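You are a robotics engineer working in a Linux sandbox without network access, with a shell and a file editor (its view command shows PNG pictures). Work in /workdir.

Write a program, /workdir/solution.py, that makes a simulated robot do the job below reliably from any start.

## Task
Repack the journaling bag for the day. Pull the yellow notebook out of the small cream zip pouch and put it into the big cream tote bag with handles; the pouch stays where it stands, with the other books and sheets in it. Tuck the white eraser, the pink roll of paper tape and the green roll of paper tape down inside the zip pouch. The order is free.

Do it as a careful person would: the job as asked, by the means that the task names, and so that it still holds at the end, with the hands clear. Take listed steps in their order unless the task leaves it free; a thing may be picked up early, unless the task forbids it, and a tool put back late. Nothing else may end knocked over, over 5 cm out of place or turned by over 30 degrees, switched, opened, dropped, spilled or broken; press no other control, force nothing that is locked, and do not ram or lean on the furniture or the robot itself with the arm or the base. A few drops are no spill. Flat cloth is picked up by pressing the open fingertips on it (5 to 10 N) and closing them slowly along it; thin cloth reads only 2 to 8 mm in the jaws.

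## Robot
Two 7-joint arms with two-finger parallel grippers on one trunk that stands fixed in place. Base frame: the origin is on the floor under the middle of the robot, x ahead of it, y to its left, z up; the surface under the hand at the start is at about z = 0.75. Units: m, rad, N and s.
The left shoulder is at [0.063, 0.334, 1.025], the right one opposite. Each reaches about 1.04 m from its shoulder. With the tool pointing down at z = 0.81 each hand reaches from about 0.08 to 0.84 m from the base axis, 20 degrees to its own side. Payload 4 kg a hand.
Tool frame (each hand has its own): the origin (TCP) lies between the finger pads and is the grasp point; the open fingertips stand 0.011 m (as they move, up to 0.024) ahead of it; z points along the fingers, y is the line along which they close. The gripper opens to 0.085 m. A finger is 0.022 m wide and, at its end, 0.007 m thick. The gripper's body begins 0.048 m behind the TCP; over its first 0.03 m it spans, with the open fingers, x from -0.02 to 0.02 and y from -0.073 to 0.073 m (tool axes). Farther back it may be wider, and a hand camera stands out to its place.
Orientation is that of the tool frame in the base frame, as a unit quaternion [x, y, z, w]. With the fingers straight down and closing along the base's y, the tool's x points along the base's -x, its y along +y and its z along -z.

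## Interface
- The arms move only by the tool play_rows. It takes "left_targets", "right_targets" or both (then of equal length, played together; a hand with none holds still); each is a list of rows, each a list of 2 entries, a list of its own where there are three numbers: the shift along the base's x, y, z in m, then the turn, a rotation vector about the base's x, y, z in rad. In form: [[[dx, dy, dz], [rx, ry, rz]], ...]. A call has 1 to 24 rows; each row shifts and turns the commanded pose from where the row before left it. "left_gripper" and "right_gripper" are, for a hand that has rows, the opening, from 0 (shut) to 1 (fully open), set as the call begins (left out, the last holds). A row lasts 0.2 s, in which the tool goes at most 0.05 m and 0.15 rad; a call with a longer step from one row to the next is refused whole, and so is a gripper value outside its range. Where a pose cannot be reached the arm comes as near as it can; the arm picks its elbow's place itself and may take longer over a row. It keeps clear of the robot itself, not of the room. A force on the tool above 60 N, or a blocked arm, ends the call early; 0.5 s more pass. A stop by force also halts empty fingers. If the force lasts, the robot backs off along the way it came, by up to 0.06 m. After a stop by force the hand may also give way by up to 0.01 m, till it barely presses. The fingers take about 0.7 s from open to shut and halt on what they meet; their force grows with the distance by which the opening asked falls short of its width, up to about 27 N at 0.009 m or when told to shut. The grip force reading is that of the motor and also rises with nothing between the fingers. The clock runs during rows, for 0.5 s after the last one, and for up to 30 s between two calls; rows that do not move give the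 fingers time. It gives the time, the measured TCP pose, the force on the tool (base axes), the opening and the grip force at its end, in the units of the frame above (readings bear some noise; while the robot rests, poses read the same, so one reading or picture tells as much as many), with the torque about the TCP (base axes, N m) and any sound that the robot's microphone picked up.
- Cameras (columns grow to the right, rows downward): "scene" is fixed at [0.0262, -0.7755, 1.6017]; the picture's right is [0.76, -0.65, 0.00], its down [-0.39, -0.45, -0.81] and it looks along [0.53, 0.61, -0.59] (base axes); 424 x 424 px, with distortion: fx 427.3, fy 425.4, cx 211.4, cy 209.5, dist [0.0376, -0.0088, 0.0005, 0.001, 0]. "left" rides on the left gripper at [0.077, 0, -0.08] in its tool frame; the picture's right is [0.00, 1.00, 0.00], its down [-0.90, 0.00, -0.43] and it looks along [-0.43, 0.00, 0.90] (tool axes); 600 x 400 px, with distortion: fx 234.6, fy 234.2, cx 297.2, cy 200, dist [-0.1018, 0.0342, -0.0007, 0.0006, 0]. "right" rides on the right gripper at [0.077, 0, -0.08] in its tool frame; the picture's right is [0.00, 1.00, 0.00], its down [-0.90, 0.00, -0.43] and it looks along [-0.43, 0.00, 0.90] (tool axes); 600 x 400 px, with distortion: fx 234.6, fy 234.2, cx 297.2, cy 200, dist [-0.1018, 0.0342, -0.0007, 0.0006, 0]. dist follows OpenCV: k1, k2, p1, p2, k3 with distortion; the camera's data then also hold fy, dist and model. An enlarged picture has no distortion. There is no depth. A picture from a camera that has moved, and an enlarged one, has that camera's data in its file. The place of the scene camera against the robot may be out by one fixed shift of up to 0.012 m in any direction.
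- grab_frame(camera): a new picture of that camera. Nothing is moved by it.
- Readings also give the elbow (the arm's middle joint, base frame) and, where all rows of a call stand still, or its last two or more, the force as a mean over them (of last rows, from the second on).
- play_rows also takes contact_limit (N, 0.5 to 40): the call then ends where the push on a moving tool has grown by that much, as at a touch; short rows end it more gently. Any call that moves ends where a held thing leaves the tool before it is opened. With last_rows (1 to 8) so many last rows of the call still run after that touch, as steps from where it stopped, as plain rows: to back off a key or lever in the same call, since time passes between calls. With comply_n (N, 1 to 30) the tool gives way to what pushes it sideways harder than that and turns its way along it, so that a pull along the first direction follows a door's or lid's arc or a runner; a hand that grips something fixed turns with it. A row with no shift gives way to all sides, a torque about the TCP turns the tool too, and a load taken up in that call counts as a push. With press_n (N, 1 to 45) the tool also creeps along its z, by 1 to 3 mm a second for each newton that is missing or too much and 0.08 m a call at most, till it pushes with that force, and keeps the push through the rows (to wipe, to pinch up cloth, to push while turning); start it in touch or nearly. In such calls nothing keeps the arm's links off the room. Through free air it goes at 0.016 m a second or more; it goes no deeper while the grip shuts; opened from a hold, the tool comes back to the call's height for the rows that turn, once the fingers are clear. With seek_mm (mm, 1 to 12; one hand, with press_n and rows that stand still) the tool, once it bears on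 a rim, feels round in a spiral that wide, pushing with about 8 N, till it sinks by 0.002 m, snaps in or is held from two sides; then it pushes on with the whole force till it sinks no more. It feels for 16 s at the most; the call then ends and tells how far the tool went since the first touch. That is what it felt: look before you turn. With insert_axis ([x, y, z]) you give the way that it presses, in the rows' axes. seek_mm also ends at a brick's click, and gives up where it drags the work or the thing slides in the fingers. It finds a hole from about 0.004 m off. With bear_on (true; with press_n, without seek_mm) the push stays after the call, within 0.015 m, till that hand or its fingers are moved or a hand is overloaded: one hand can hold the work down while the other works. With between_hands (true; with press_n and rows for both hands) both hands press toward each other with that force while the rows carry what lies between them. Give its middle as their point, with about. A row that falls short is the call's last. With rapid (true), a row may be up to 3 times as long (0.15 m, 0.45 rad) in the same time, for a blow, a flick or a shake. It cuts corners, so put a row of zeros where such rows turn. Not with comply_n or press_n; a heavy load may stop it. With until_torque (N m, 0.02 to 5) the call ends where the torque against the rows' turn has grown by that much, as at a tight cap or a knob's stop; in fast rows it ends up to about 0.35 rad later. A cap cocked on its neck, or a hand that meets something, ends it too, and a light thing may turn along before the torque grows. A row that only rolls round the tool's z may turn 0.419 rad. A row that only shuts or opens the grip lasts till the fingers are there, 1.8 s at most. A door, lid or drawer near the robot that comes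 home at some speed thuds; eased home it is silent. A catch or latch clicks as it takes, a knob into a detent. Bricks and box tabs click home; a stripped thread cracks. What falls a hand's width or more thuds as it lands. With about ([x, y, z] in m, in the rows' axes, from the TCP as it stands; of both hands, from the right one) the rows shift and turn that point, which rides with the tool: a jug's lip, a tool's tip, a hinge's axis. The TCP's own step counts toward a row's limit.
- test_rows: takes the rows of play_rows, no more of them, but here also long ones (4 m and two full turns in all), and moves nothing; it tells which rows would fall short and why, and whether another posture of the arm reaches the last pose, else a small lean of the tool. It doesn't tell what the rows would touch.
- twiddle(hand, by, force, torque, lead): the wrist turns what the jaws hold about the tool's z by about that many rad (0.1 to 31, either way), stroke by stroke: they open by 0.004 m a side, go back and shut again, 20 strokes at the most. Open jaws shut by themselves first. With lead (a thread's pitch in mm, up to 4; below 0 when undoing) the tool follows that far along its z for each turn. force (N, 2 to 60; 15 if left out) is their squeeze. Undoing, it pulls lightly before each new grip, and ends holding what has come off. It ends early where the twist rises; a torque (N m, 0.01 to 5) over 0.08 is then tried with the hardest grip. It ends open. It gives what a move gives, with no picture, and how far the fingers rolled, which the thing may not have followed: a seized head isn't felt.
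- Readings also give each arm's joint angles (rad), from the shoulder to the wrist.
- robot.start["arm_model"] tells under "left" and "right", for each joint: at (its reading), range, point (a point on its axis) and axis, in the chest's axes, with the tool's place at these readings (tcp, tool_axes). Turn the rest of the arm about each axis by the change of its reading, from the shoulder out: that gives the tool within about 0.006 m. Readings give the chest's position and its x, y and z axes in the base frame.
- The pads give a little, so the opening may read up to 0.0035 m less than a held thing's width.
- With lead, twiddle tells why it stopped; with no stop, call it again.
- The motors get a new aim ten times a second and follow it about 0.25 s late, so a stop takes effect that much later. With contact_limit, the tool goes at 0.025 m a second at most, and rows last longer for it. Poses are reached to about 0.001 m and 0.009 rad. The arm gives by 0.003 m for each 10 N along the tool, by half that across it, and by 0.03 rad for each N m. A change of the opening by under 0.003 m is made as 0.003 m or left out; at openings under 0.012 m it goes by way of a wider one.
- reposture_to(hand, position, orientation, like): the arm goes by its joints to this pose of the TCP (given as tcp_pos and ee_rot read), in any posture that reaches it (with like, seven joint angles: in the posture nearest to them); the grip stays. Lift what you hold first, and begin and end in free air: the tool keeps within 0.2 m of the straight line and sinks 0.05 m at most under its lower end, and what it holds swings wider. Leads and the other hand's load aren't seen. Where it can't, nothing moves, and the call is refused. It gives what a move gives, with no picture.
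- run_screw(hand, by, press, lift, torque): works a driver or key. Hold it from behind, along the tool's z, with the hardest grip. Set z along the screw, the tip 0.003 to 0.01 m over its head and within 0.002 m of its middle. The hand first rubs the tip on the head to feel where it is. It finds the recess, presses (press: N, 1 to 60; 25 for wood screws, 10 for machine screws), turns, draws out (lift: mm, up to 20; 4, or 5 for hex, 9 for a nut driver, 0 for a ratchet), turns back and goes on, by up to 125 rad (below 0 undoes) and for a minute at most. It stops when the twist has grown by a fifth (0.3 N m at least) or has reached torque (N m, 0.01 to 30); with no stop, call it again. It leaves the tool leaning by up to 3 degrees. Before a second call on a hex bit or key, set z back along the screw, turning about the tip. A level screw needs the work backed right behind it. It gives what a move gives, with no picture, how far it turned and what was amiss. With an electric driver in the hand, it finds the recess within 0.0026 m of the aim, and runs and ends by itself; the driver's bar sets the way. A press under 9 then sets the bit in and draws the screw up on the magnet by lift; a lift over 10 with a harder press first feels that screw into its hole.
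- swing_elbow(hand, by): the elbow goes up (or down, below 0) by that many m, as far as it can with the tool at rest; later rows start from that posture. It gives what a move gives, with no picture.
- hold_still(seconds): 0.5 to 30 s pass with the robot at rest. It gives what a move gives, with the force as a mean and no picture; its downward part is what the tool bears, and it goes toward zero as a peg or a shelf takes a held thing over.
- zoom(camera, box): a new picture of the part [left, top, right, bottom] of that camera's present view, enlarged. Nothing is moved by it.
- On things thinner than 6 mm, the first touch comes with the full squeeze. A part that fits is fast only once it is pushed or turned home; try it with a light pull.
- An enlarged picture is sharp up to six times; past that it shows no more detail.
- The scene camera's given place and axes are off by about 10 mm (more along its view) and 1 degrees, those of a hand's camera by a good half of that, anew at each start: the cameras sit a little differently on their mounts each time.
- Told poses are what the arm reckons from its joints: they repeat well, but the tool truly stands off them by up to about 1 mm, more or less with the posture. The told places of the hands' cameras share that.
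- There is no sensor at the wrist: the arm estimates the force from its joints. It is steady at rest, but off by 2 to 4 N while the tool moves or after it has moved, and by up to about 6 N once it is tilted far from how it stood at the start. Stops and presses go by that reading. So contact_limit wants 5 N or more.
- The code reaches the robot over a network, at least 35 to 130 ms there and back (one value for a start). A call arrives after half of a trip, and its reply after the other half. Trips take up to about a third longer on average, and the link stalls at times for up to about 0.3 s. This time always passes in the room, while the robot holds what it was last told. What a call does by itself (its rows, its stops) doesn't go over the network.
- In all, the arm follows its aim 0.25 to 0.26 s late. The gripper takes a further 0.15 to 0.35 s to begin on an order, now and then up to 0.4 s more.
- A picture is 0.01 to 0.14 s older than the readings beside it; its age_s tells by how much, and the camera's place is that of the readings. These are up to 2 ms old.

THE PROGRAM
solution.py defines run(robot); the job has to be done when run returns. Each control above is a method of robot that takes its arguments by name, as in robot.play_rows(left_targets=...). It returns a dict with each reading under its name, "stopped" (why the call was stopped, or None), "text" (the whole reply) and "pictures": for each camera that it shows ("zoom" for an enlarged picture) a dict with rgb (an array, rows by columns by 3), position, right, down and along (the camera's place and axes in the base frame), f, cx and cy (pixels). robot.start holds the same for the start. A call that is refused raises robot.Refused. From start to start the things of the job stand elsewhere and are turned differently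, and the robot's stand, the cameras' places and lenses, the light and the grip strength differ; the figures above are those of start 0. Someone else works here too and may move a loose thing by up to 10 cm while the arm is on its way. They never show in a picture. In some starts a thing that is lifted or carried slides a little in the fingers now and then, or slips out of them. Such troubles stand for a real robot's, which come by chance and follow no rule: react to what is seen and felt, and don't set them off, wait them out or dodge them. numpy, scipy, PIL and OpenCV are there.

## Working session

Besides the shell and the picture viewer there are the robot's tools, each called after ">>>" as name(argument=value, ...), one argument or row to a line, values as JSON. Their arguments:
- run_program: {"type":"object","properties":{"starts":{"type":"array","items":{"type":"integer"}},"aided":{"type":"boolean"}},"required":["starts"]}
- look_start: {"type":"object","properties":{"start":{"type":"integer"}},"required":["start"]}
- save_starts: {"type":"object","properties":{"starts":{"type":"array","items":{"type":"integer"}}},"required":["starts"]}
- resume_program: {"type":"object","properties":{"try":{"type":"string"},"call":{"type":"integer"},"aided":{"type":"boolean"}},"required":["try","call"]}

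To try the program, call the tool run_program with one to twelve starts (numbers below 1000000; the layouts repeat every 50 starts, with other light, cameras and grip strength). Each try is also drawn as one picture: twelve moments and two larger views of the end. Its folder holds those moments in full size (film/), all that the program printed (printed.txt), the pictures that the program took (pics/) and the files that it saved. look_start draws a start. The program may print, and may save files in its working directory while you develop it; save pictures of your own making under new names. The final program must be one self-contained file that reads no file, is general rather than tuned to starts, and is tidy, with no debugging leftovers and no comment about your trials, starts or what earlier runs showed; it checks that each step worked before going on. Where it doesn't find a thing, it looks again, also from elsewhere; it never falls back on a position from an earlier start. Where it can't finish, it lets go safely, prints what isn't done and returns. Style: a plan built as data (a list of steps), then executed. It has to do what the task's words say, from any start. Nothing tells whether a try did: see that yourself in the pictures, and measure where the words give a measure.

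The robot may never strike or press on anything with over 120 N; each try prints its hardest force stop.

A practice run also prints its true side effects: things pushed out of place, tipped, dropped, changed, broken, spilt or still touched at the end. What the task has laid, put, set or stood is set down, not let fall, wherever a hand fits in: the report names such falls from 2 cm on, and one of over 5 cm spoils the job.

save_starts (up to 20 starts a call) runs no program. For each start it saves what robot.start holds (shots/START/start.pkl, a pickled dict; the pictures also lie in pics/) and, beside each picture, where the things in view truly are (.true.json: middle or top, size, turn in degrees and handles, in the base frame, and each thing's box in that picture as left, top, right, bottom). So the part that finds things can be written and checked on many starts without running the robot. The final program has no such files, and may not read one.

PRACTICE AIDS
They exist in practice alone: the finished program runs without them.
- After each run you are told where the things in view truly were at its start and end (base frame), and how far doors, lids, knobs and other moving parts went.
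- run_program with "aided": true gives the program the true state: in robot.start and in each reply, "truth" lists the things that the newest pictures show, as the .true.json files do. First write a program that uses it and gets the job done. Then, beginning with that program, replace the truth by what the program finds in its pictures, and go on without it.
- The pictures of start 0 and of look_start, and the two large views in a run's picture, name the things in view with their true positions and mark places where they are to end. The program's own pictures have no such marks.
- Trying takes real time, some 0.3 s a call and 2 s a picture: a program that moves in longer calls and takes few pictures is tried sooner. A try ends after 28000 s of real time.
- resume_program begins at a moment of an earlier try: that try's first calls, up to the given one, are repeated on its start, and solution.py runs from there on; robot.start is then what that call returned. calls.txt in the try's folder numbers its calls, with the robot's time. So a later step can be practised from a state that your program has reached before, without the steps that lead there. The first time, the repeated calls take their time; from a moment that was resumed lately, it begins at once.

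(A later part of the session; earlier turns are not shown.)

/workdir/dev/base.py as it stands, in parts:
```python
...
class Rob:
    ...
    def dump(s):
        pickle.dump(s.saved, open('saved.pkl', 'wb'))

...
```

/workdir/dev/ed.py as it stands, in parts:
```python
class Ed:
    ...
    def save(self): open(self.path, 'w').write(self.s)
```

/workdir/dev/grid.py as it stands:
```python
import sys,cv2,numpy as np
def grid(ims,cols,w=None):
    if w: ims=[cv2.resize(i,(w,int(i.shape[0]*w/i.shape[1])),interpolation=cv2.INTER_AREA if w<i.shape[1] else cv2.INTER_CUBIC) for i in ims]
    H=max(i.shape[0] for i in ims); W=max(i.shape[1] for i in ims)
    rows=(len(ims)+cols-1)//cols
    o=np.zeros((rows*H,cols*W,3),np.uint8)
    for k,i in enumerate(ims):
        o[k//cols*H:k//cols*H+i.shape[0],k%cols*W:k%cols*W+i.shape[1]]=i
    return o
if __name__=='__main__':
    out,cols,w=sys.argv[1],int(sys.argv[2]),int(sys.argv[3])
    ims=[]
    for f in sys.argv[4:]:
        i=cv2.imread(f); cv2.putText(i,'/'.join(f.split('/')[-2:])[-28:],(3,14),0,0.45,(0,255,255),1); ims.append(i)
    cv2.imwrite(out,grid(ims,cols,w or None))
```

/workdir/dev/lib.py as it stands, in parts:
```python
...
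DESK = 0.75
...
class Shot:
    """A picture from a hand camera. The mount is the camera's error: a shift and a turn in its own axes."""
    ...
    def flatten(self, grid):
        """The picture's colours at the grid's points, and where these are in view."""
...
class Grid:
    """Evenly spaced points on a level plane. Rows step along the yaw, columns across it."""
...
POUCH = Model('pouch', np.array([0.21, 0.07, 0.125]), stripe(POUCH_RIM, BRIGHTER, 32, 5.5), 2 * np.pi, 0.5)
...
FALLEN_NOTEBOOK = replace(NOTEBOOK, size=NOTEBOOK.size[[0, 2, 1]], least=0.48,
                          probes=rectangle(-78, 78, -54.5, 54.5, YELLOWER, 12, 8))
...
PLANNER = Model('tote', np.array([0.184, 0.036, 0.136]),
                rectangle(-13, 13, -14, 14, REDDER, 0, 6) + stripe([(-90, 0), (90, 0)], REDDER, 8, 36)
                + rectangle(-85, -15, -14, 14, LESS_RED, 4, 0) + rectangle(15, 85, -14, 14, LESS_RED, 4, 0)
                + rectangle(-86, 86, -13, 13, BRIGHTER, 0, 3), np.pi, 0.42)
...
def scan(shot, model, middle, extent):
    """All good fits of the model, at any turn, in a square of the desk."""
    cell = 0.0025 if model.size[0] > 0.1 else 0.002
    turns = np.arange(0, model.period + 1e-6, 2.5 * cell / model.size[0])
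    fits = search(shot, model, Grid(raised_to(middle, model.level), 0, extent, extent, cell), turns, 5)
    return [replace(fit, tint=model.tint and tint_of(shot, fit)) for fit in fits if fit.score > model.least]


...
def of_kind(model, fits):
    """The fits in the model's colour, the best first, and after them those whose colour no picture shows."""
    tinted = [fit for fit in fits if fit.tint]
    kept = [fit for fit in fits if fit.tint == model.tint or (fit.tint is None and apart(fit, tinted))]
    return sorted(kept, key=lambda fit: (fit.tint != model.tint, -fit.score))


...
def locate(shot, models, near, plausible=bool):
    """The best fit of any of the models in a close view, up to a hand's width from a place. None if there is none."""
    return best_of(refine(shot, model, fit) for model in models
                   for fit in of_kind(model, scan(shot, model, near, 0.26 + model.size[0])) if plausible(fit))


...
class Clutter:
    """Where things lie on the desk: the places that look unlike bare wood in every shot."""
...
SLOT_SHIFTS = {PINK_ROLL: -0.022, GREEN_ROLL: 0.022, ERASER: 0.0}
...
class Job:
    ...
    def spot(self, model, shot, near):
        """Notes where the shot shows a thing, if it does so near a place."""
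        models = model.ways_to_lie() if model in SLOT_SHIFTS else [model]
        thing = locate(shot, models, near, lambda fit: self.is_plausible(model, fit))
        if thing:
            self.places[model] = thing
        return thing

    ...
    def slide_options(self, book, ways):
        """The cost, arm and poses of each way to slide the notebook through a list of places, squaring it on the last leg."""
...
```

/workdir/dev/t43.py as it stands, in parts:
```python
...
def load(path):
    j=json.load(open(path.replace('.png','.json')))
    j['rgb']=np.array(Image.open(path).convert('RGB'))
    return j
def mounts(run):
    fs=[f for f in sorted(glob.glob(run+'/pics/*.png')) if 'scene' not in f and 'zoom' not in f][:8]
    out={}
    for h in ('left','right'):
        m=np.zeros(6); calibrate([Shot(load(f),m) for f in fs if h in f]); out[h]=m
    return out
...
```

```bash
cd /workdir; for d in runs/06[4-9]* runs/07*; do n=$(grep -c "notebook" $d/printed.txt); if [ "$n" != 0 ]; then echo "== $d"; grep notebook $d/printed.txt | cut -c1-200; fi; done; sed -n 225,330p runs/077_start475/calls.txt | cut -c1-150; ls runs/077_start475/pics | grep png | tr '\n' ' '; cat dev/t43.py
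```

```text
== runs/064_start400
take the yellow notebook out of the pouch for the tote: the right arm was stopped: stopped in row 3 (right hand): the held thing left the tool; the commanded pose is now the measured one
== runs/064_start403
take the yellow notebook out of the pouch for the tote: the right arm was stopped: stopped in row 3 (right hand): the held thing left the tool; the commanded pose is now the measured one
== runs/064_start409
take the yellow notebook out of the pouch for the tote: the fingers do not hold it
== runs/065_start409
    {'name': 'yellow notebook', 'centre': [0.672, -0.357, 0.911], 'yaw': 86.0, 'tilt': 98, 'foot_top_z': [0.852, 0.969]}
    {'name': 'yellow notebook cover', 'centre': [0.671, -0.351, 0.908], 'moves': 'turns', 'axis': [-1.0, -0.03, 0.02], 'pivot': [0.671, -0.358, 0.856], 'now': -0.0, 'shut_open': [0.0, 180.0]}
    {'name': 'grey notebook cover', 'centre': [0.671, -0.364, 0.803], 'moves': 'turns', 'axis': [-0.99, 0.12, 0.0], 'pivot': [0.67, -0.369, 0.752], 'now': 0.6, 'shut_open': [0.0, 180.0]}
    {'name': 'grey notebook', 'centre': [0.67, -0.372, 0.803], 'yaw': 83.0, 'tilt': 95, 'foot_top_z': [0.751, 0.855]}
    {'name': 'yellow notebook', 'centre': [0.672, -0.355, 0.91], 'yaw': 87.0, 'tilt': 100, 'foot_top_z': [0.852, 0.969]}
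    {'name': 'yellow notebook cover', 'centre': [0.671, -0.349, 0.908], 'moves': 'turns', 'axis': [-1.0, -0.03, 0.01], 'pivot': [0.671, -0.358, 0.856], 'now': 0.0, 'shut_open': [0.0, 180.0]}
    {'name': 'grey notebook cover', 'centre': [0.671, -0.363, 0.803], 'moves': 'turns', 'axis': [-0.99, 0.11, 0.0], 'pivot': [0.67, -0.369, 0.752], 'now': 0.6, 'shut_open': [0.0, 180.0]}
    {'name': 'yellow notebook', 'centre': [0.675, -0.205, 0.768], 'yaw': -102.0, 'tilt': 8, 'foot_top_z': [0.75, 0.786]}
    {'name': 'grey notebook', 'centre': [0.676, -0.321, 0.783], 'yaw': 82.0, 'tilt': 157, 'foot_top_z': [0.755, 0.811]}
    {'name': 'grey notebook cover', 'centre': [0.677, -0.317, 0.775], 'moves': 'turns', 'axis': [-0.99, 0.14, -0.02], 'pivot': [0.671, -0.364, 0.755], 'now': -0.0, 'shut_open': [0.0, 180.0]}
    {'name': 'yellow notebook', 'centre': [0.673, -0.204, 0.768], 'yaw': -100.0, 'tilt': 8, 'foot_top_z': [0.75, 0.786]}
    {'name': 'grey notebook', 'centre': [0.677, -0.312, 0.787], 'yaw': 81.0, 'tilt': 158, 'foot_top_z': [0.759, 0.814]}
    {'name': 'grey notebook cover', 'centre': [0.678, -0.308, 0.779], 'moves': 'turns', 'axis': [-0.99, 0.16, -0.01], 'pivot': [0.67, -0.355, 0.76], 'now': -0.0, 'shut_open': [0.0, 180.0]}
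== runs/066_start409
    {'name': 'yellow notebook', 'centre': [0.67, -0.358, 0.901], 'yaw': 92.0, 'tilt': 95, 'foot_top_z': [0.843, 0.96]}
    {'name': 'yellow notebook', 'centre': [0.67, -0.358, 0.917], 'yaw': 92.0, 'tilt': 95, 'foot_top_z': [0.859, 0.976]}
    {'name': 'yellow notebook', 'centre': [0.67, -0.359, 0.919], 'yaw': 100.0, 'tilt': 95, 'foot_top_z': [0.86, 0.978]}
    {'name': 'yellow notebook', 'centre': [0.679, -0.247, 0.805], 'yaw': -103.0, 'tilt': 76, 'foot_top_z': [0.747, 0.862]}
    {'name': 'grey notebook', 'centre': [0.672, -0.352, 0.8], 'yaw': 82.0, 'tilt': 119, 'foot_top_z': [0.751, 0.849]}
    {'name': 'yellow notebook', 'centre': [0.68, -0.208, 0.77], 'yaw': -97.0, 'tilt': 10, 'foot_top_z': [0.749, 0.79]}
    {'name': 'grey notebook', 'centre': [0.676, -0.31, 0.786], 'yaw': 82.0, 'tilt': 160, 'foot_top_z': [0.759, 0.812]}
== runs/072_start403
    {'name': 'grey notebook', 'centre': [0.67, -0.22, 0.802], 'size': [0.103, 0.144, 0.015], 'yaw': 89.0, 'tilt': 90, 'foot_top_z': [0.751, 0.854]}
    {'name': 'grey notebook', 'centre': [0.67, -0.22, 0.802], 'size': [0.103, 0.144, 0.015], 'yaw': 83.0, 'tilt': 90, 'foot_top_z': [0.751, 0.854]}
    {'name': 'grey notebook', 'centre': [0.671, -0.22, 0.802], 'size': [0.103, 0.144, 0.015], 'yaw': 83.0, 'tilt': 90, 'foot_top_z': [0.751, 0.854]}
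== runs/073_start403
    {'name': 'grey notebook', 'centre': [0.67, -0.22, 0.802], 'size': [0.103, 0.144, 0.015], 'yaw': 89.0, 'tilt': 90, 'foot_top_z': [0.751, 0.854]}
    {'name': 'grey notebook', 'centre': [0.67, -0.22, 0.802], 'size': [0.103, 0.144, 0.015], 'yaw': 83.0, 'tilt': 90, 'foot_top_z': [0.751, 0.854]}
    {'name': 'grey notebook', 'centre': [0.67, -0.22, 0.802], 'size': [0.103, 0.144, 0.015], 'yaw': 83.0, 'tilt': 90, 'foot_top_z': [0.751, 0.854]}
    {'name': 'grey notebook', 'centre': [0.67, -0.22, 0.802], 'size': [0.103, 0.144, 0.015], 'yaw': 83.0, 'tilt': 90, 'foot_top_z': [0.751, 0.854]}
== runs/074_start469
take the yellow notebook out of the pouch for the tote: the left arm was stopped: stopped in row 4 (left hand): the held thing left the tool; the commanded pose is now the measured one
== runs/075_start451
     grey notebook [ 46.8 -16.  -52.5] {'yaw': 84.0, 'tilt': 91, 'foot_top_z': [0.751, 0.854]}
     grey notebook cover [ 46.4  -7.  -51.5] {'handles': [[0.723, -0.012, 0.852]], 'moves': 'turns', 'axis': [-0.99, 0.11, 0.0], 'pivot': [0.723, -0.013, 0.752], 'now': 0.0, 'shut_open': [0.0, 180.0]}
     grey notebook cover [ 46.4  -7.  -51.5] {'handles': [[0.723, -0.012, 0.852]], 'moves': 'turns', 'axis': [-0.99, 0.11, 0.0], 'pivot': [0.723, -0.013, 0.752], 'now': 0.0, 'shut_open': [0.0, 180.0]}
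     grey notebook [ 46.8 -16.  -52.5] {'yaw': 84.0, 'tilt': 91, 'foot_top_z': [0.751, 0.854]}
     grey notebook cover [ 46.4  -7.  -51.5] {'handles': [[0.723, -0.011, 0.852]], 'moves': 'turns', 'axis': [-0.99, 0.11, 0.0], 'pivot': [0.723, -0.013, 0.752], 'now': 0.1, 'shut_open': [0.0, 180.0]}
     grey notebook [ 46.6 -15.  -52.5] {'yaw': 84.0, 'tilt': 91, 'foot_top_z': [0.751, 0.854]}
     grey notebook cover [ 45.8  -3.  -51.5] {'handles': [[0.724, 0.0, 0.851]], 'moves': 'turns', 'axis': [-0.99, 0.12, 0.0], 'pivot': [0.723, -0.015, 0.752], 'now': 9.6, 'shut_open': [0.0, 180.0]}
     grey notebook [ 47.2 -19.  -52.5] {'yaw': -98.0, 'tilt': 89, 'foot_top_z': [0.751, 0.854]}
     grey notebook cover [ 45.8  -3.  -52.5] {'handles': [[0.724, 0.0, 0.851]], 'moves': 'turns', 'axis': [-0.99, 0.11, 0.0], 'pivot': [0.722, -0.016, 0.752], 'now': 9.2, 'shut_open': [0.0, 180.0]}
     grey notebook [ 46.2 -19.1 -52.5] {'yaw': 87.0, 'tilt': 90, 'foot_top_z': [0.751, 0.854]}
     grey notebook cover [ 45.8  -3.  -52.5] {'handles': [[0.724, -0.001, 0.851]], 'moves': 'turns', 'axis': [-0.99, 0.11, 0.0], 'pivot': [0.722, -0.016, 0.752], 'now': 8.3, 'shut_open': [0.0, 180.0]}
     grey notebook [ 46.2 -19.1 -52.5] {'yaw': 85.0, 'tilt': 90, 'foot_top_z': [0.751, 0.854]}
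     grey notebook cover [ 45.7  -2.  -52.5] {'handles': [[0.724, 0.001, 0.85]], 'moves': 'turns', 'axis': [-0.99, 0.12, 0.0], 'pivot': [0.722, -0.016, 0.752], 'now': 8.3, 'shut_open': [0.0, 180.0]}
     grey notebook [ 46.1 -18.1 -51.5] {'yaw': 84.0, 'tilt': 92, 'foot_top_z': [0.751, 0.854]}
     grey notebook cover [ 45.7  -2.  -52.5] {'handles': [[0.725, 0.002, 0.85]], 'moves': 'turns', 'axis': [-0.99, 0.12, 0.0], 'pivot': [0.722, -0.016, 0.752], 'now': 10.7, 'shut_open': [0.0, 180.0]}
     grey notebook [ 46.4 -20.1 -52.5] {'yaw': 90.0, 'tilt': 90, 'foot_top_z': [0.751, 0.854]}
     grey notebook cover [ 45.7  -2.  -52.5] {'handles': [[0.725, 0.002, 0.85]], 'moves': 'turns', 'axis': [-0.99, 0.12, 0.0], 'pivot': [0.722, -0.016, 0.752], 'now': 10.7, 'shut_open': [0.0, 180.0]}
     grey notebook [ 46.4 -20.1 -52.5] {'yaw': 89.0, 'tilt': 90, 'foot_top_z': [0.751, 0.854]}
== runs/076_start451
     grey notebook cover [ 46.4  -7.  -51.5] 0.0
     grey notebook cover [ 46.4  -7.  -51.5] 0.0
     grey notebook cover [ 46.9  -9.9 -50.5] -0.0
     grey notebook cover [ 46.9  -9.9 -51.5] -0.0
     grey notebook cover [ 46.9  -9.9 -51.5] -0.0
     grey notebook cover [ 45.7  -9.1 -51.5] -0.0
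     grey notebook cover [ 45.6  -8.1 -51.5] -0.0
     grey notebook cover [ 45.6  -8.1 -51.5] -0.0
== runs/077_start475
take the yellow notebook out of the pouch for the tote: the right arm was stopped: stopped in row 4 (right hand): the held thing left the tool; the commanded pose is now the measured one
take the yellow notebook out of the pouch for the tote: the right arm was stopped: stopped in row 3 (right hand): the held thing left the tool; the commanded pose is now the measured one
225 443.6 s play_rows
226 446.9 s play_rows
227 448.0 s play_rows
228 450.2 s play_rows
229 454.7 s play_rows
230 455.8 s hold_still
231 455.8 s grab_frame
232 460.4 s play_rows
233 461.5 s hold_still
234 461.5 s grab_frame
235 467.5 s play_rows
236 468.6 s hold_still
237 468.6 s grab_frame
238 472.1 s play_rows
239 473.2 s hold_still
240 473.2 s grab_frame
241 479.5 s test_rows
242 483.0 s play_rows
243 485.9 s play_rows
244 486.7 s play_rows
245 492.1 s play_rows
246 497.4 s play_rows
247 498.4 s play_rows
248 499.4 s play_rows
249 503.0 s play_rows
250 504.0 s hold_still
251 504.1 s grab_frame
252 504.6 s test_rows
253 509.9 s play_rows
254 510.7 s play_rows
255 513.6 s play_rows
256 519.1 s play_rows
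257 520.9 s play_rows
258 522.4 s play_rows
259 527.6 s play_rows
260 528.6 s hold_still
261 528.7 s grab_frame
262 529.1 s test_rows
263 534.1 s play_rows
264 537.3 s play_rows
265 538.8 s play_rows
266 540.4 s play_rows
267 545.4 s play_rows
268 546.4 s hold_still
269 546.4 s grab_frame
270 548.2 s play_rows
271 555.7 s reposture_to
272 561.1 s play_rows
273 566.6 s play_rows
274 567.6 s play_rows
275 570.5 s play_rows
276 572.1 s play_rows
277 574.0 s play_rows
278 575.8 s play_rows
279 579.9 s play_rows
280 584.5 s play_rows
281 589.0 s play_rows
282 591.1 s play_rows
283 596.4 s play_rows
284 598.6 s play_rows
285 600.5 s play_rows
286 602.5 s play_rows
287 604.4 s play_rows
288 609.5 s play_rows
289 610.5 s hold_still
290 610.6 s grab_frame
291 611.9 s play_rows
292 615.3 s reposture_to
000_left.png 000_right.png 000_scene.png 004_left.png 008_left.png 011_left.png 017_right.png 021_right.png 024_right.png 034_right.png 038_right.png 041_right.png 045_right.png 072_right.png 075_right.png 079_right.png 098_right.png 101_right.png 105_right.png 108_right.png 111_right.png 115_right.png 118_right.png 123_right.png 135_right.png 140_right.png 146_right.png 163_right.png 168_right.png 180_right.png 184_right.png 197_right.png 201_right.png 213_right.png 217_right.png 224_right.png 240_right.png 244_right.png 251_right.png 266_right.png 269_right.png 272_right.png 275_right.png 287_right.png 298_right.png 307_right.png 330_right.png import sys, json, glob, numpy as np, pickle, cv2
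from PIL import Image
from lib import *
from grid import grid as mk
def load(path):
    j=json.load(open(path.replace('.png','.json')))
    j['rgb']=np.array(Image.open(path).convert('RGB'))
    return j
def mounts(run):
    fs=[f for f in sorted(glob.glob(run+'/pics/*.png')) if 'scene' not in f and 'zoom' not in f][:8]
    out={}
    for h in ('left','right'):
        m=np.zeros(6); calibrate([Shot(load(f),m) for f in fs if h in f]); out[h]=m
    return out
if __name__=='__main__':
    res={}
    for run in sorted(glob.glob('/workdir/runs/064_*')):
        M=mounts(run); res[run]=M
        print(run, {k:v.round(5).tolist() for k,v in M.items()})
    pickle.dump(res,open('mounts064.pkl','wb'))
```

View /workdir/runs/077_start475/film.png

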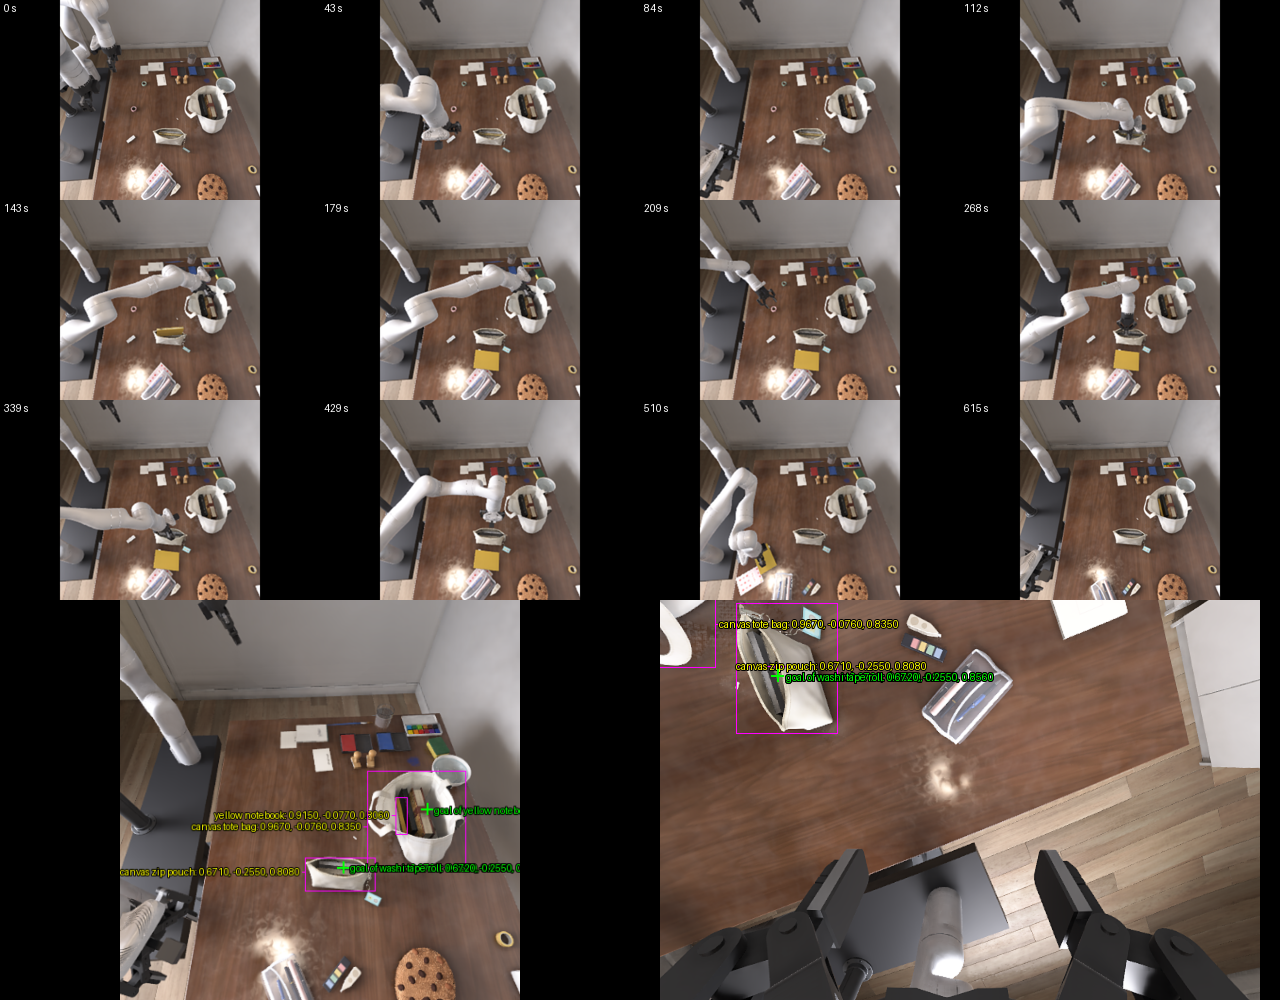

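```bash
cd /workdir/dev; cat > t48.py <<'EOF'
import sys, glob, numpy as np, pickle
from PIL import Image, ImageDraw
from lib import *
from t43 import load, mounts
run='/workdir/runs/077_start475'
M=mounts(run)
fs=[f for f in sorted(glob.glob(run+'/pics/*.png')) if 'scene' not in f][:8]
shots=[Shot(load(f),M['left' if 'left' in f else 'right']) for f in fs]
places={}
for model in (POUCH, PLANNER, *SLOT_SHIFTS):
    fits = of_kind(model, [fit for shot in shots for fit in scan(shot, model, shot.place + [0.1, 0, 0], 1.2)])
    places[model]=fits[0]; print(model.name, fits[0].top.round(3), np.degrees(fits[0].yaw).round(1), fits[0].size)
cl=Clutter(shots,[places[m] for m in SLOT_SHIFTS])
s=Shot(load(run+'/pics/240_right.png'),M['right'])
book=locate(s,[FALLEN_NOTEBOOK],np.array([0.6,-0.4,DESK]),lambda f:True)
print(book)
pickle.dump((cl,places[POUCH],places[PLANNER],book),open('s475.pkl','wb'))
flat,seen=s.flatten(cl.grid)
im=flat.copy(); im[~seen]=0
im2=im.copy(); im2[cl.taken]=im2[cl.taken]*0.5+np.array([0,120,0])
out=np.concatenate([im,im2],0).clip(0,255).astype(np.uint8)
Image.fromarray(out).resize((out.shape[1]*2,out.shape[0]*2)).save('../v/a.png')
EOF
python t48.py; sed -n 1,200p arm.py
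```

```text
pouch [ 0.67  -0.253  0.875] 353.0 [0.21  0.07  0.125]
tote [ 0.97  -0.07   0.886] 91.5 [0.184 0.036 0.136]
pink roll [ 0.419 -0.007  0.765] 0.0 [0.042 0.042 0.015]
green roll [0.498 0.238 0.765] 0.0 [0.042 0.042 0.015]
eraser [ 0.41  -0.24   0.762] 37.0 [0.062 0.022 0.012]
Thing(top=array([ 0.64606901, -0.3860657 ,  0.7632    ]), yaw=np.float64(2.9852564102564103), size=array([0.156 , 0.109 , 0.0132]), score=np.float32(0.57739794), tint=None)
# ---------------------------------------------------------------- arms


class Arm:
    """One arm: its readings, and moves along lists of poses."""

    def __init__(self, robot, hand, readings):
        self.robot, self.hand, self.readings = robot, hand, readings
        self.side = 1 if hand == 'left' else -1
        self.shoulder = np.add(robot.start['chest position'], [0.06, 0.333 * self.side, 0.0])
        self.mount = np.zeros(6)
        self.asked = FULL_OPENING
        self.rest = Pose(np.array([0.35, 0.48 * self.side, 1.2]), 0.4 * self.side, rad(15))

    def call(self, control, **arguments):
        reply = getattr(self.robot, control)(**arguments)
        self.readings.update(reply)
        return reply

    def read(self, name):
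        return self.readings[f'{self.hand}_{name}']

    @property
    def pose(self):
        return Pose.of(self.read('tcp_pos'), Rotation.from_quat(self.read('ee_rot')))

    @property
    def opening(self):
        return self.read('grip_width')

    def stretch(self, pose):
        return np.linalg.norm(pose.point(WRIST) - self.shoulder)

    def twist(self, pose):
        """The heading against the arm's own direction; the wrist cannot turn through half a circle from it."""
        return wrap(pose.heading - bearing(pose.pos - self.shoulder))

    def is_easy(self, pose):
        return NEAREST_WRIST + 0.001 < self.stretch(pose) < FARTHEST_WRIST and abs(self.twist(pose)) < 2.7

    def eased(self, pose, pivot=(0, 0, 0)):
        """The pose, pushed out if it is too near the shoulder, or leaned about a point of the tool if it is too far."""
        if self.stretch(pose) < NEAREST_WRIST:
            return pose.moved((pose.point(WRIST) - self.shoulder) * (NEAREST_WRIST / self.stretch(pose) - 1))
        place = pose.point(pivot)
        axis = np.cross(pose.point(WRIST) - place, self.shoulder - place)
        nudge = Rotation.from_rotvec(axis / np.linalg.norm(axis) * rad(1))
        for _ in range(60):
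            if self.stretch(pose) <= FARTHEST_WRIST:
                break
            rot = nudge * pose.rot
            pose = Pose.of(place - rot.apply(pivot), rot)
        return pose

    def view(self, place, rise, aside=0.0):
        """A pose from which the camera looks down on a place, as nearly from above (or from aside) as the arm reaches."""
        heading = bearing(place - self.shoulder)
        for lean in np.linspace(0, 1, 21):
            spot = place + UP * rise - toward(heading) * 0.2 * lean ** 3 + toward(heading + np.pi / 2) * self.side * aside
            pose = Pose.putting(CAMERA, spot, heading, CAMERA_TILT + rad(40) * min(1, 1.4 * lean))
            if self.stretch(pose) < FARTHEST_WRIST - 0.02:
                break
        return self.eased(pose)

    def between(self, poses, step, turn):
        """Poses about a step or a turn apart that lead from the first pose through the others."""
        out = [poses[0]]
        for a, b in zip(poses, poses[1:]):
            swing = wrap(bearing(b.pos - self.shoulder) - bearing(a.pos - self.shoulder))
            turns = np.array([self.twist(b) - self.twist(a) + swing, b.pitch - a.pitch, b.roll - a.roll])
            if abs(wrap(turns[0])) < 0.3:
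                turns[0] = wrap(turns[0])
            angle = np.hypot(abs(turns[0]) + abs(turns[2]), turns[1])
            count = int(max(np.linalg.norm(b.pos - a.pos) / step, angle / turn)) + 1
            for share in np.arange(1, count) / count:
                angles = np.add([a.heading, a.pitch, a.roll], share * turns)
                out.append(self.eased(Pose(a.pos + share * (b.pos - a.pos), *angles)))
            out.append(b)
        return out

    def rows(self, poses, step, turn):
        rows = []
        path = self.between([self.pose, *poses], step, turn)
        for a, b in zip(path, path[1:]):
            shift, rotation = b.pos - a.pos, (b.rot * a.rot.inv()).as_rotvec()
            parts = int(max(np.linalg.norm(shift) / step, np.linalg.norm(rotation) / turn) / 1.14) + 1
            rows += [[(shift / parts).tolist(), (rotation / parts).tolist()]] * parts
        return rows

    def can_follow(self, poses):
        try:
            reply = self.robot.test_rows(**{f'{self.hand}_targets': self.rows(poses, 0.5, 0.7)})
        except self.robot.Refused:
            return False
        return 'fall short' not in reply['text']

    def follow(self, poses, step=0.04, turn=0.13, opening=None, **options):
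        """Goes through the poses. Returns why the move was stopped, or None."""
        rows = self.rows(poses, step, turn)
        if opening is not None:
            self.asked = opening
            options[f'{self.hand}_gripper'] = opening / FULL_OPENING
        for first in range(0, len(rows), 24):
            reply = self.call('play_rows', **{f'{self.hand}_targets': rows[first:first + 24]}, **options)
            if reply['stopped'] or 'out of reach' in reply['text']:
                return reply['stopped']
        return None

    def go(self, poses, **options):
        """Goes through the poses in free air and makes sure that it got to the last."""
        for way in (poses, poses[-1:]):
            stopped = self.follow(way, **options)
            if stopped:
                raise Trouble(f'the {self.hand} arm was stopped: {stopped}')
            if self.pose.is_near(poses[-1]):
                return
            if not self.pose.is_near(poses[-1], 0.025, 0.15):
                break
        raise Trouble(f'the {self.hand} arm fell short')

    def settle(self, goal):
        for _ in range(2):
            if not self.pose.is_near(goal, 0.0006, 0.006):
                self.go([goal])

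    def lower(self, goal, beyond=0.0, slack=0.003, step=0.003, limit=5):
        """Feels its way down to a pose, or a little beyond. Returns how far above the pose it came to rest."""
        for _ in range(2):
            self.follow([goal.moved(-UP * beyond)], step=step, contact_limit=limit)
            height = self.pose.pos[2] - goal.pos[2]
            if height < slack:
                break
        return height

    def unwind(self, goal):
        """Goes to a high pose by way of the joints, so that the arm is in its usual posture there."""
        usual = [-self.side * bearing(goal.pos - self.shoulder), 0.3, 0, 1.2, 0, 1.6, -self.side * self.twist(goal)]
        try:
            self.call('reposture_to', hand=self.hand, position=goal.pos.tolist(),
                      orientation=goal.rot.as_quat().tolist(), like=usual)
        except self.robot.Refused:
            self.follow([goal])

    def grip(self, opening):
        self.asked = min(opening, FULL_OPENING)
        still = [[[0, 0, 0], [0, 0, 0]]] * 4
        self.call('play_rows', **{f'{self.hand}_targets': still, f'{self.hand}_gripper': self.asked / FULL_OPENING})

    def look(self):
        self.call('hold_still', seconds=0.5)
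        return Shot(self.call('grab_frame', camera=self.hand)['pictures'][self.hand], self.mount)
```

View /workdir/runs/077_start475/pics/240_right.png

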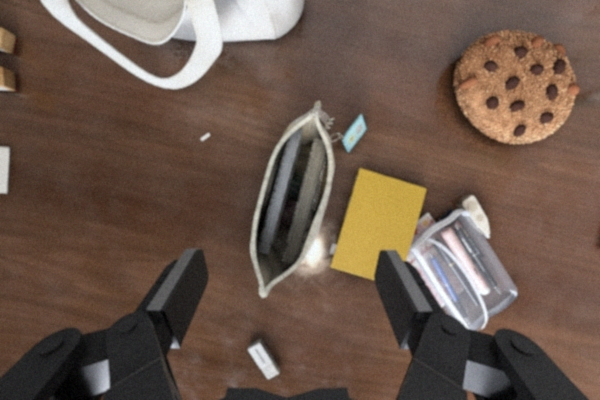

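View /workdir/v/a.png

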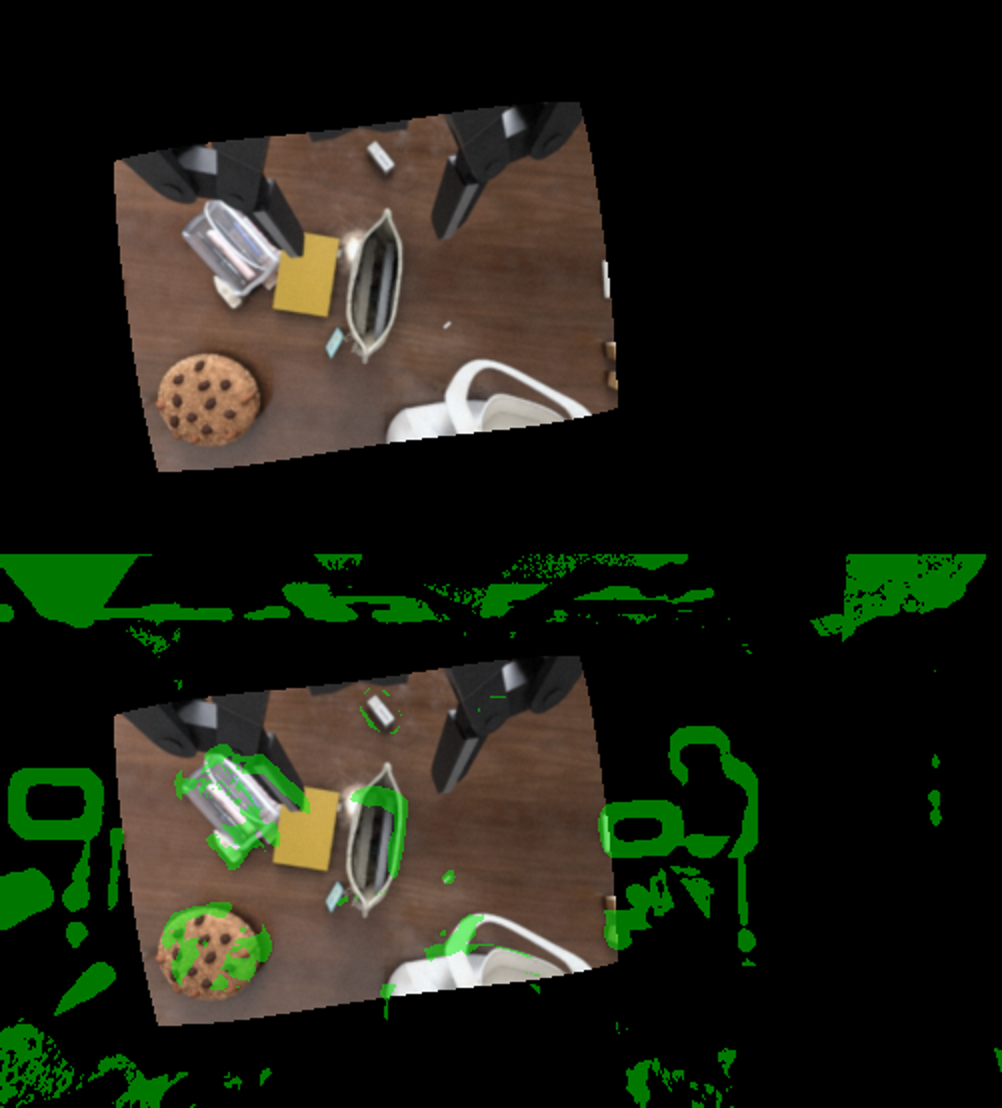

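```bash
cd /workdir/dev; cat > t49.py <<'EOF'
import pickle, numpy as np
from lib import *
cl,pouch,planner,book=pickle.load(open('s475.pkl','rb'))
class R:
    start={'chest position':[0,0,1.0248]}
    class Refused(Exception): pass
job=Job(R()); job.clutter=cl; job.places={POUCH:pouch,PLANNER:planner}; job.arm=job.arms[1]
sidesteps = Grid(book.top, 0, 0.16, 0.32, 0.04).points.reshape(-1, 3)
ways = [[spot, [0.44, spot[1]], [0.38, spot[1]]] for spot in sidesteps]
for c,arm,poses in sorted(job.slide_options(book,ways),key=lambda o:o[0])[:8]:
    print(round(c,2),arm.hand,[(p.pos[:2].round(3).tolist(),round(np.degrees(p.heading))) for p in poses])
EOF
python t49.py; python - <<'EOF'
from PIL import Image
a=[Image.open(f'/workdir/runs/077_start475/pics/{n}_right.png') for n in ('021','251')]
o=Image.new('RGB',(1200,400)); o.paste(a[0],(0,0)); o.paste(a[1],(600,0)); o.save('/workdir/v/b.png')
EOF
```

```text
12.2 right [([0.646, -0.386], 81), ([0.646, -0.346], 81), ([0.44, -0.346], 81), ([0.38, -0.346], 0)]
12.4 right [([0.646, -0.386], 81), ([0.606, -0.346], 81), ([0.44, -0.346], 81), ([0.38, -0.346], 0)]
12.68 right [([0.646, -0.386], 81), ([0.566, -0.346], 81), ([0.44, -0.346], 81), ([0.38, -0.346], 0)]
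12.76 right [([0.646, -0.386], 81), ([0.566, -0.386], 81), ([0.44, -0.386], 81), ([0.38, -0.386], 0)]
13.69 right [([0.646, -0.386], 81), ([0.686, -0.346], 81), ([0.44, -0.346], 81), ([0.38, -0.346], 0)]
14.43 right [([0.646, -0.386], 81), ([0.646, -0.386], 81), ([0.44, -0.386], 81), ([0.38, -0.386], 0)]
14.47 right [([0.646, -0.386], 81), ([0.606, -0.386], 81), ([0.44, -0.386], 81), ([0.38, -0.386], 0)]
14.94 right [([0.646, -0.386], 81), ([0.726, -0.346], 81), ([0.44, -0.346], 81), ([0.38, -0.346], 0)]
```

View /workdir/v/b.png

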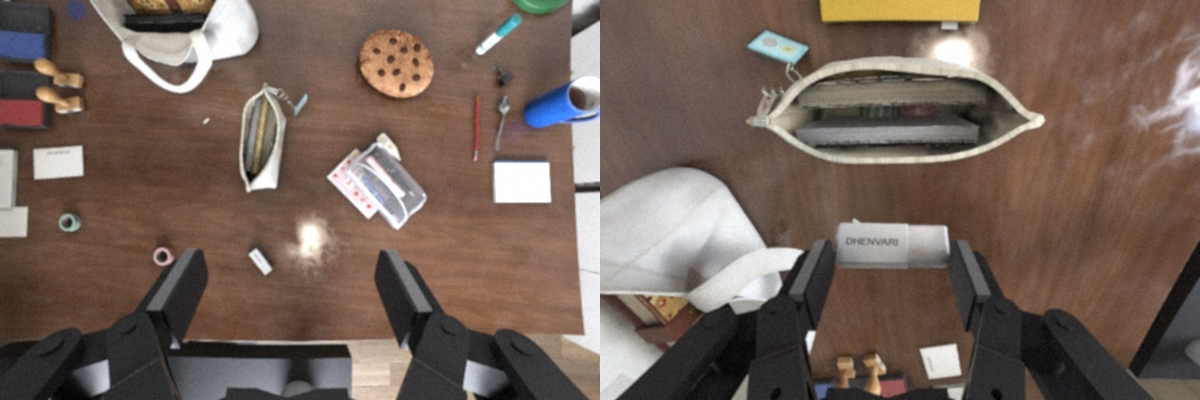

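```bash
cd /workdir; python - <<'EOF'
from PIL import Image
ns=('272','275','287','298')
a=[Image.open(f'/workdir/runs/077_start475/pics/{n}_right.png') for n in ns]
o=Image.new('RGB',(1200,800))
for i,im in enumerate(a): o.paste(im,(600*(i%2),400*(i//2)))
o.save('/workdir/v/b.png')
EOF
grep -n grab_frame runs/077_start475/calls.txt | tail -12; cat dev/y4.py; cat dev/build.sh
```

```text
192:192 386.8 s grab_frame
207:207 412.7 s grab_frame
211:211 419.3 s grab_frame
217:217 429.9 s grab_frame
231:231 455.8 s grab_frame
234:234 461.5 s grab_frame
237:237 468.6 s grab_frame
240:240 473.2 s grab_frame
251:251 504.1 s grab_frame
261:261 528.7 s grab_frame
269:269 546.4 s grab_frame
290:290 610.6 s grab_frame


def run(robot):
    job = Job(robot)
    job.arm = arm = job.arms[0]
    arm.mount[:] = [0.0026, -0.00266, -0.00923, 0.01213, -0.00847, -0.00463]
    arm.asked = 0.01
    job.places[POUCH] = POUCH.at([0.7217, -0.0044], 6.1569)
    job.places[PLANNER] = PLANNER.at([1.05, 0.174], rad(90))
    job.places[MEMO] = Thing(np.array([0.72163267, -0.00475722, 0.8545]), 6.135088, np.array([0.146, 0.0144, 0.1045]))
    item = ERASER.at([0.49306979, -0.1667307], 0.7258)
    grasp = next(side_grasps(ERASER, arm, item, PICK_PITCH))
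    options = sorted(job.tuck_options(grasp), key=lambda g: g.cost)
    print([(g.side, round(g.shift * 1e3), g.tilt, round(g.cost, 2)) for g in options[:6]])
    grasp = [g for g in options if g.side == 1][0]
    job.held = grasp
    gap = job.gap(grasp.shift)
    def st(tag, zoom=True):
        r = robot.zoom(camera='left', box=[200, 120, 400, 320])
        rel = lambda p: np.round([(p - gap.top) @ gap.along * 1e3, (p - gap.top) @ gap.across * 1e3, (p[2] - BOOK_TOPS) * 1e3], 1)
        out = f'{tag:8s} lead {rel(arm.pose.point(grasp.lead))} pitch {np.degrees(arm.pose.pitch):.1f} w {arm.opening} F {arm.read("wrist_force")}'
        for t in r.get('truth') or []:
            if t['name'] == 'eraser':
                out += f"\n     eraser local off {((arm.pose.local(np.array(t['centre'])) - grasp.pose.local(item.top - UP * 0.006)) * 1e3).round(1)} tilt {t.get('tilt')} z {t.get('foot_top_z')} {rel(np.array(t['centre']))}"
            if t['name'] in ('grey notebook cover',):
                out += f"\n     {t['name']} {rel(np.array(t['centre']))} " + str(t['now'])
        print(out)
    st('look')
    over, entered, wedged, *upright = way_into_gap(grasp, gap)
    arm.go([arm.eased(over.moved(UP * 0.03), grasp.lead), over], step=0.02, turn=0.1)
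    arm.settle(over); st('over')
    arm.follow([entered, wedged], step=0.003, contact_limit=7); st('wedged')
    for k, pose in enumerate(upright):
        print(arm.follow([pose], step=0.003, turn=0.06, contact_limit=7)); st(f'up{k}')
    job.release(0.008); st('released')
    arm.follow([arm.pose.moved(UP * 0.05)], step=0.015); st('risen')
cd /workdir/dev; cat head.py arm.py cam.py find.py job.py > lib.py; cat lib.py dbg.py > ../solution.py; python -m py_compile ../solution.py
```

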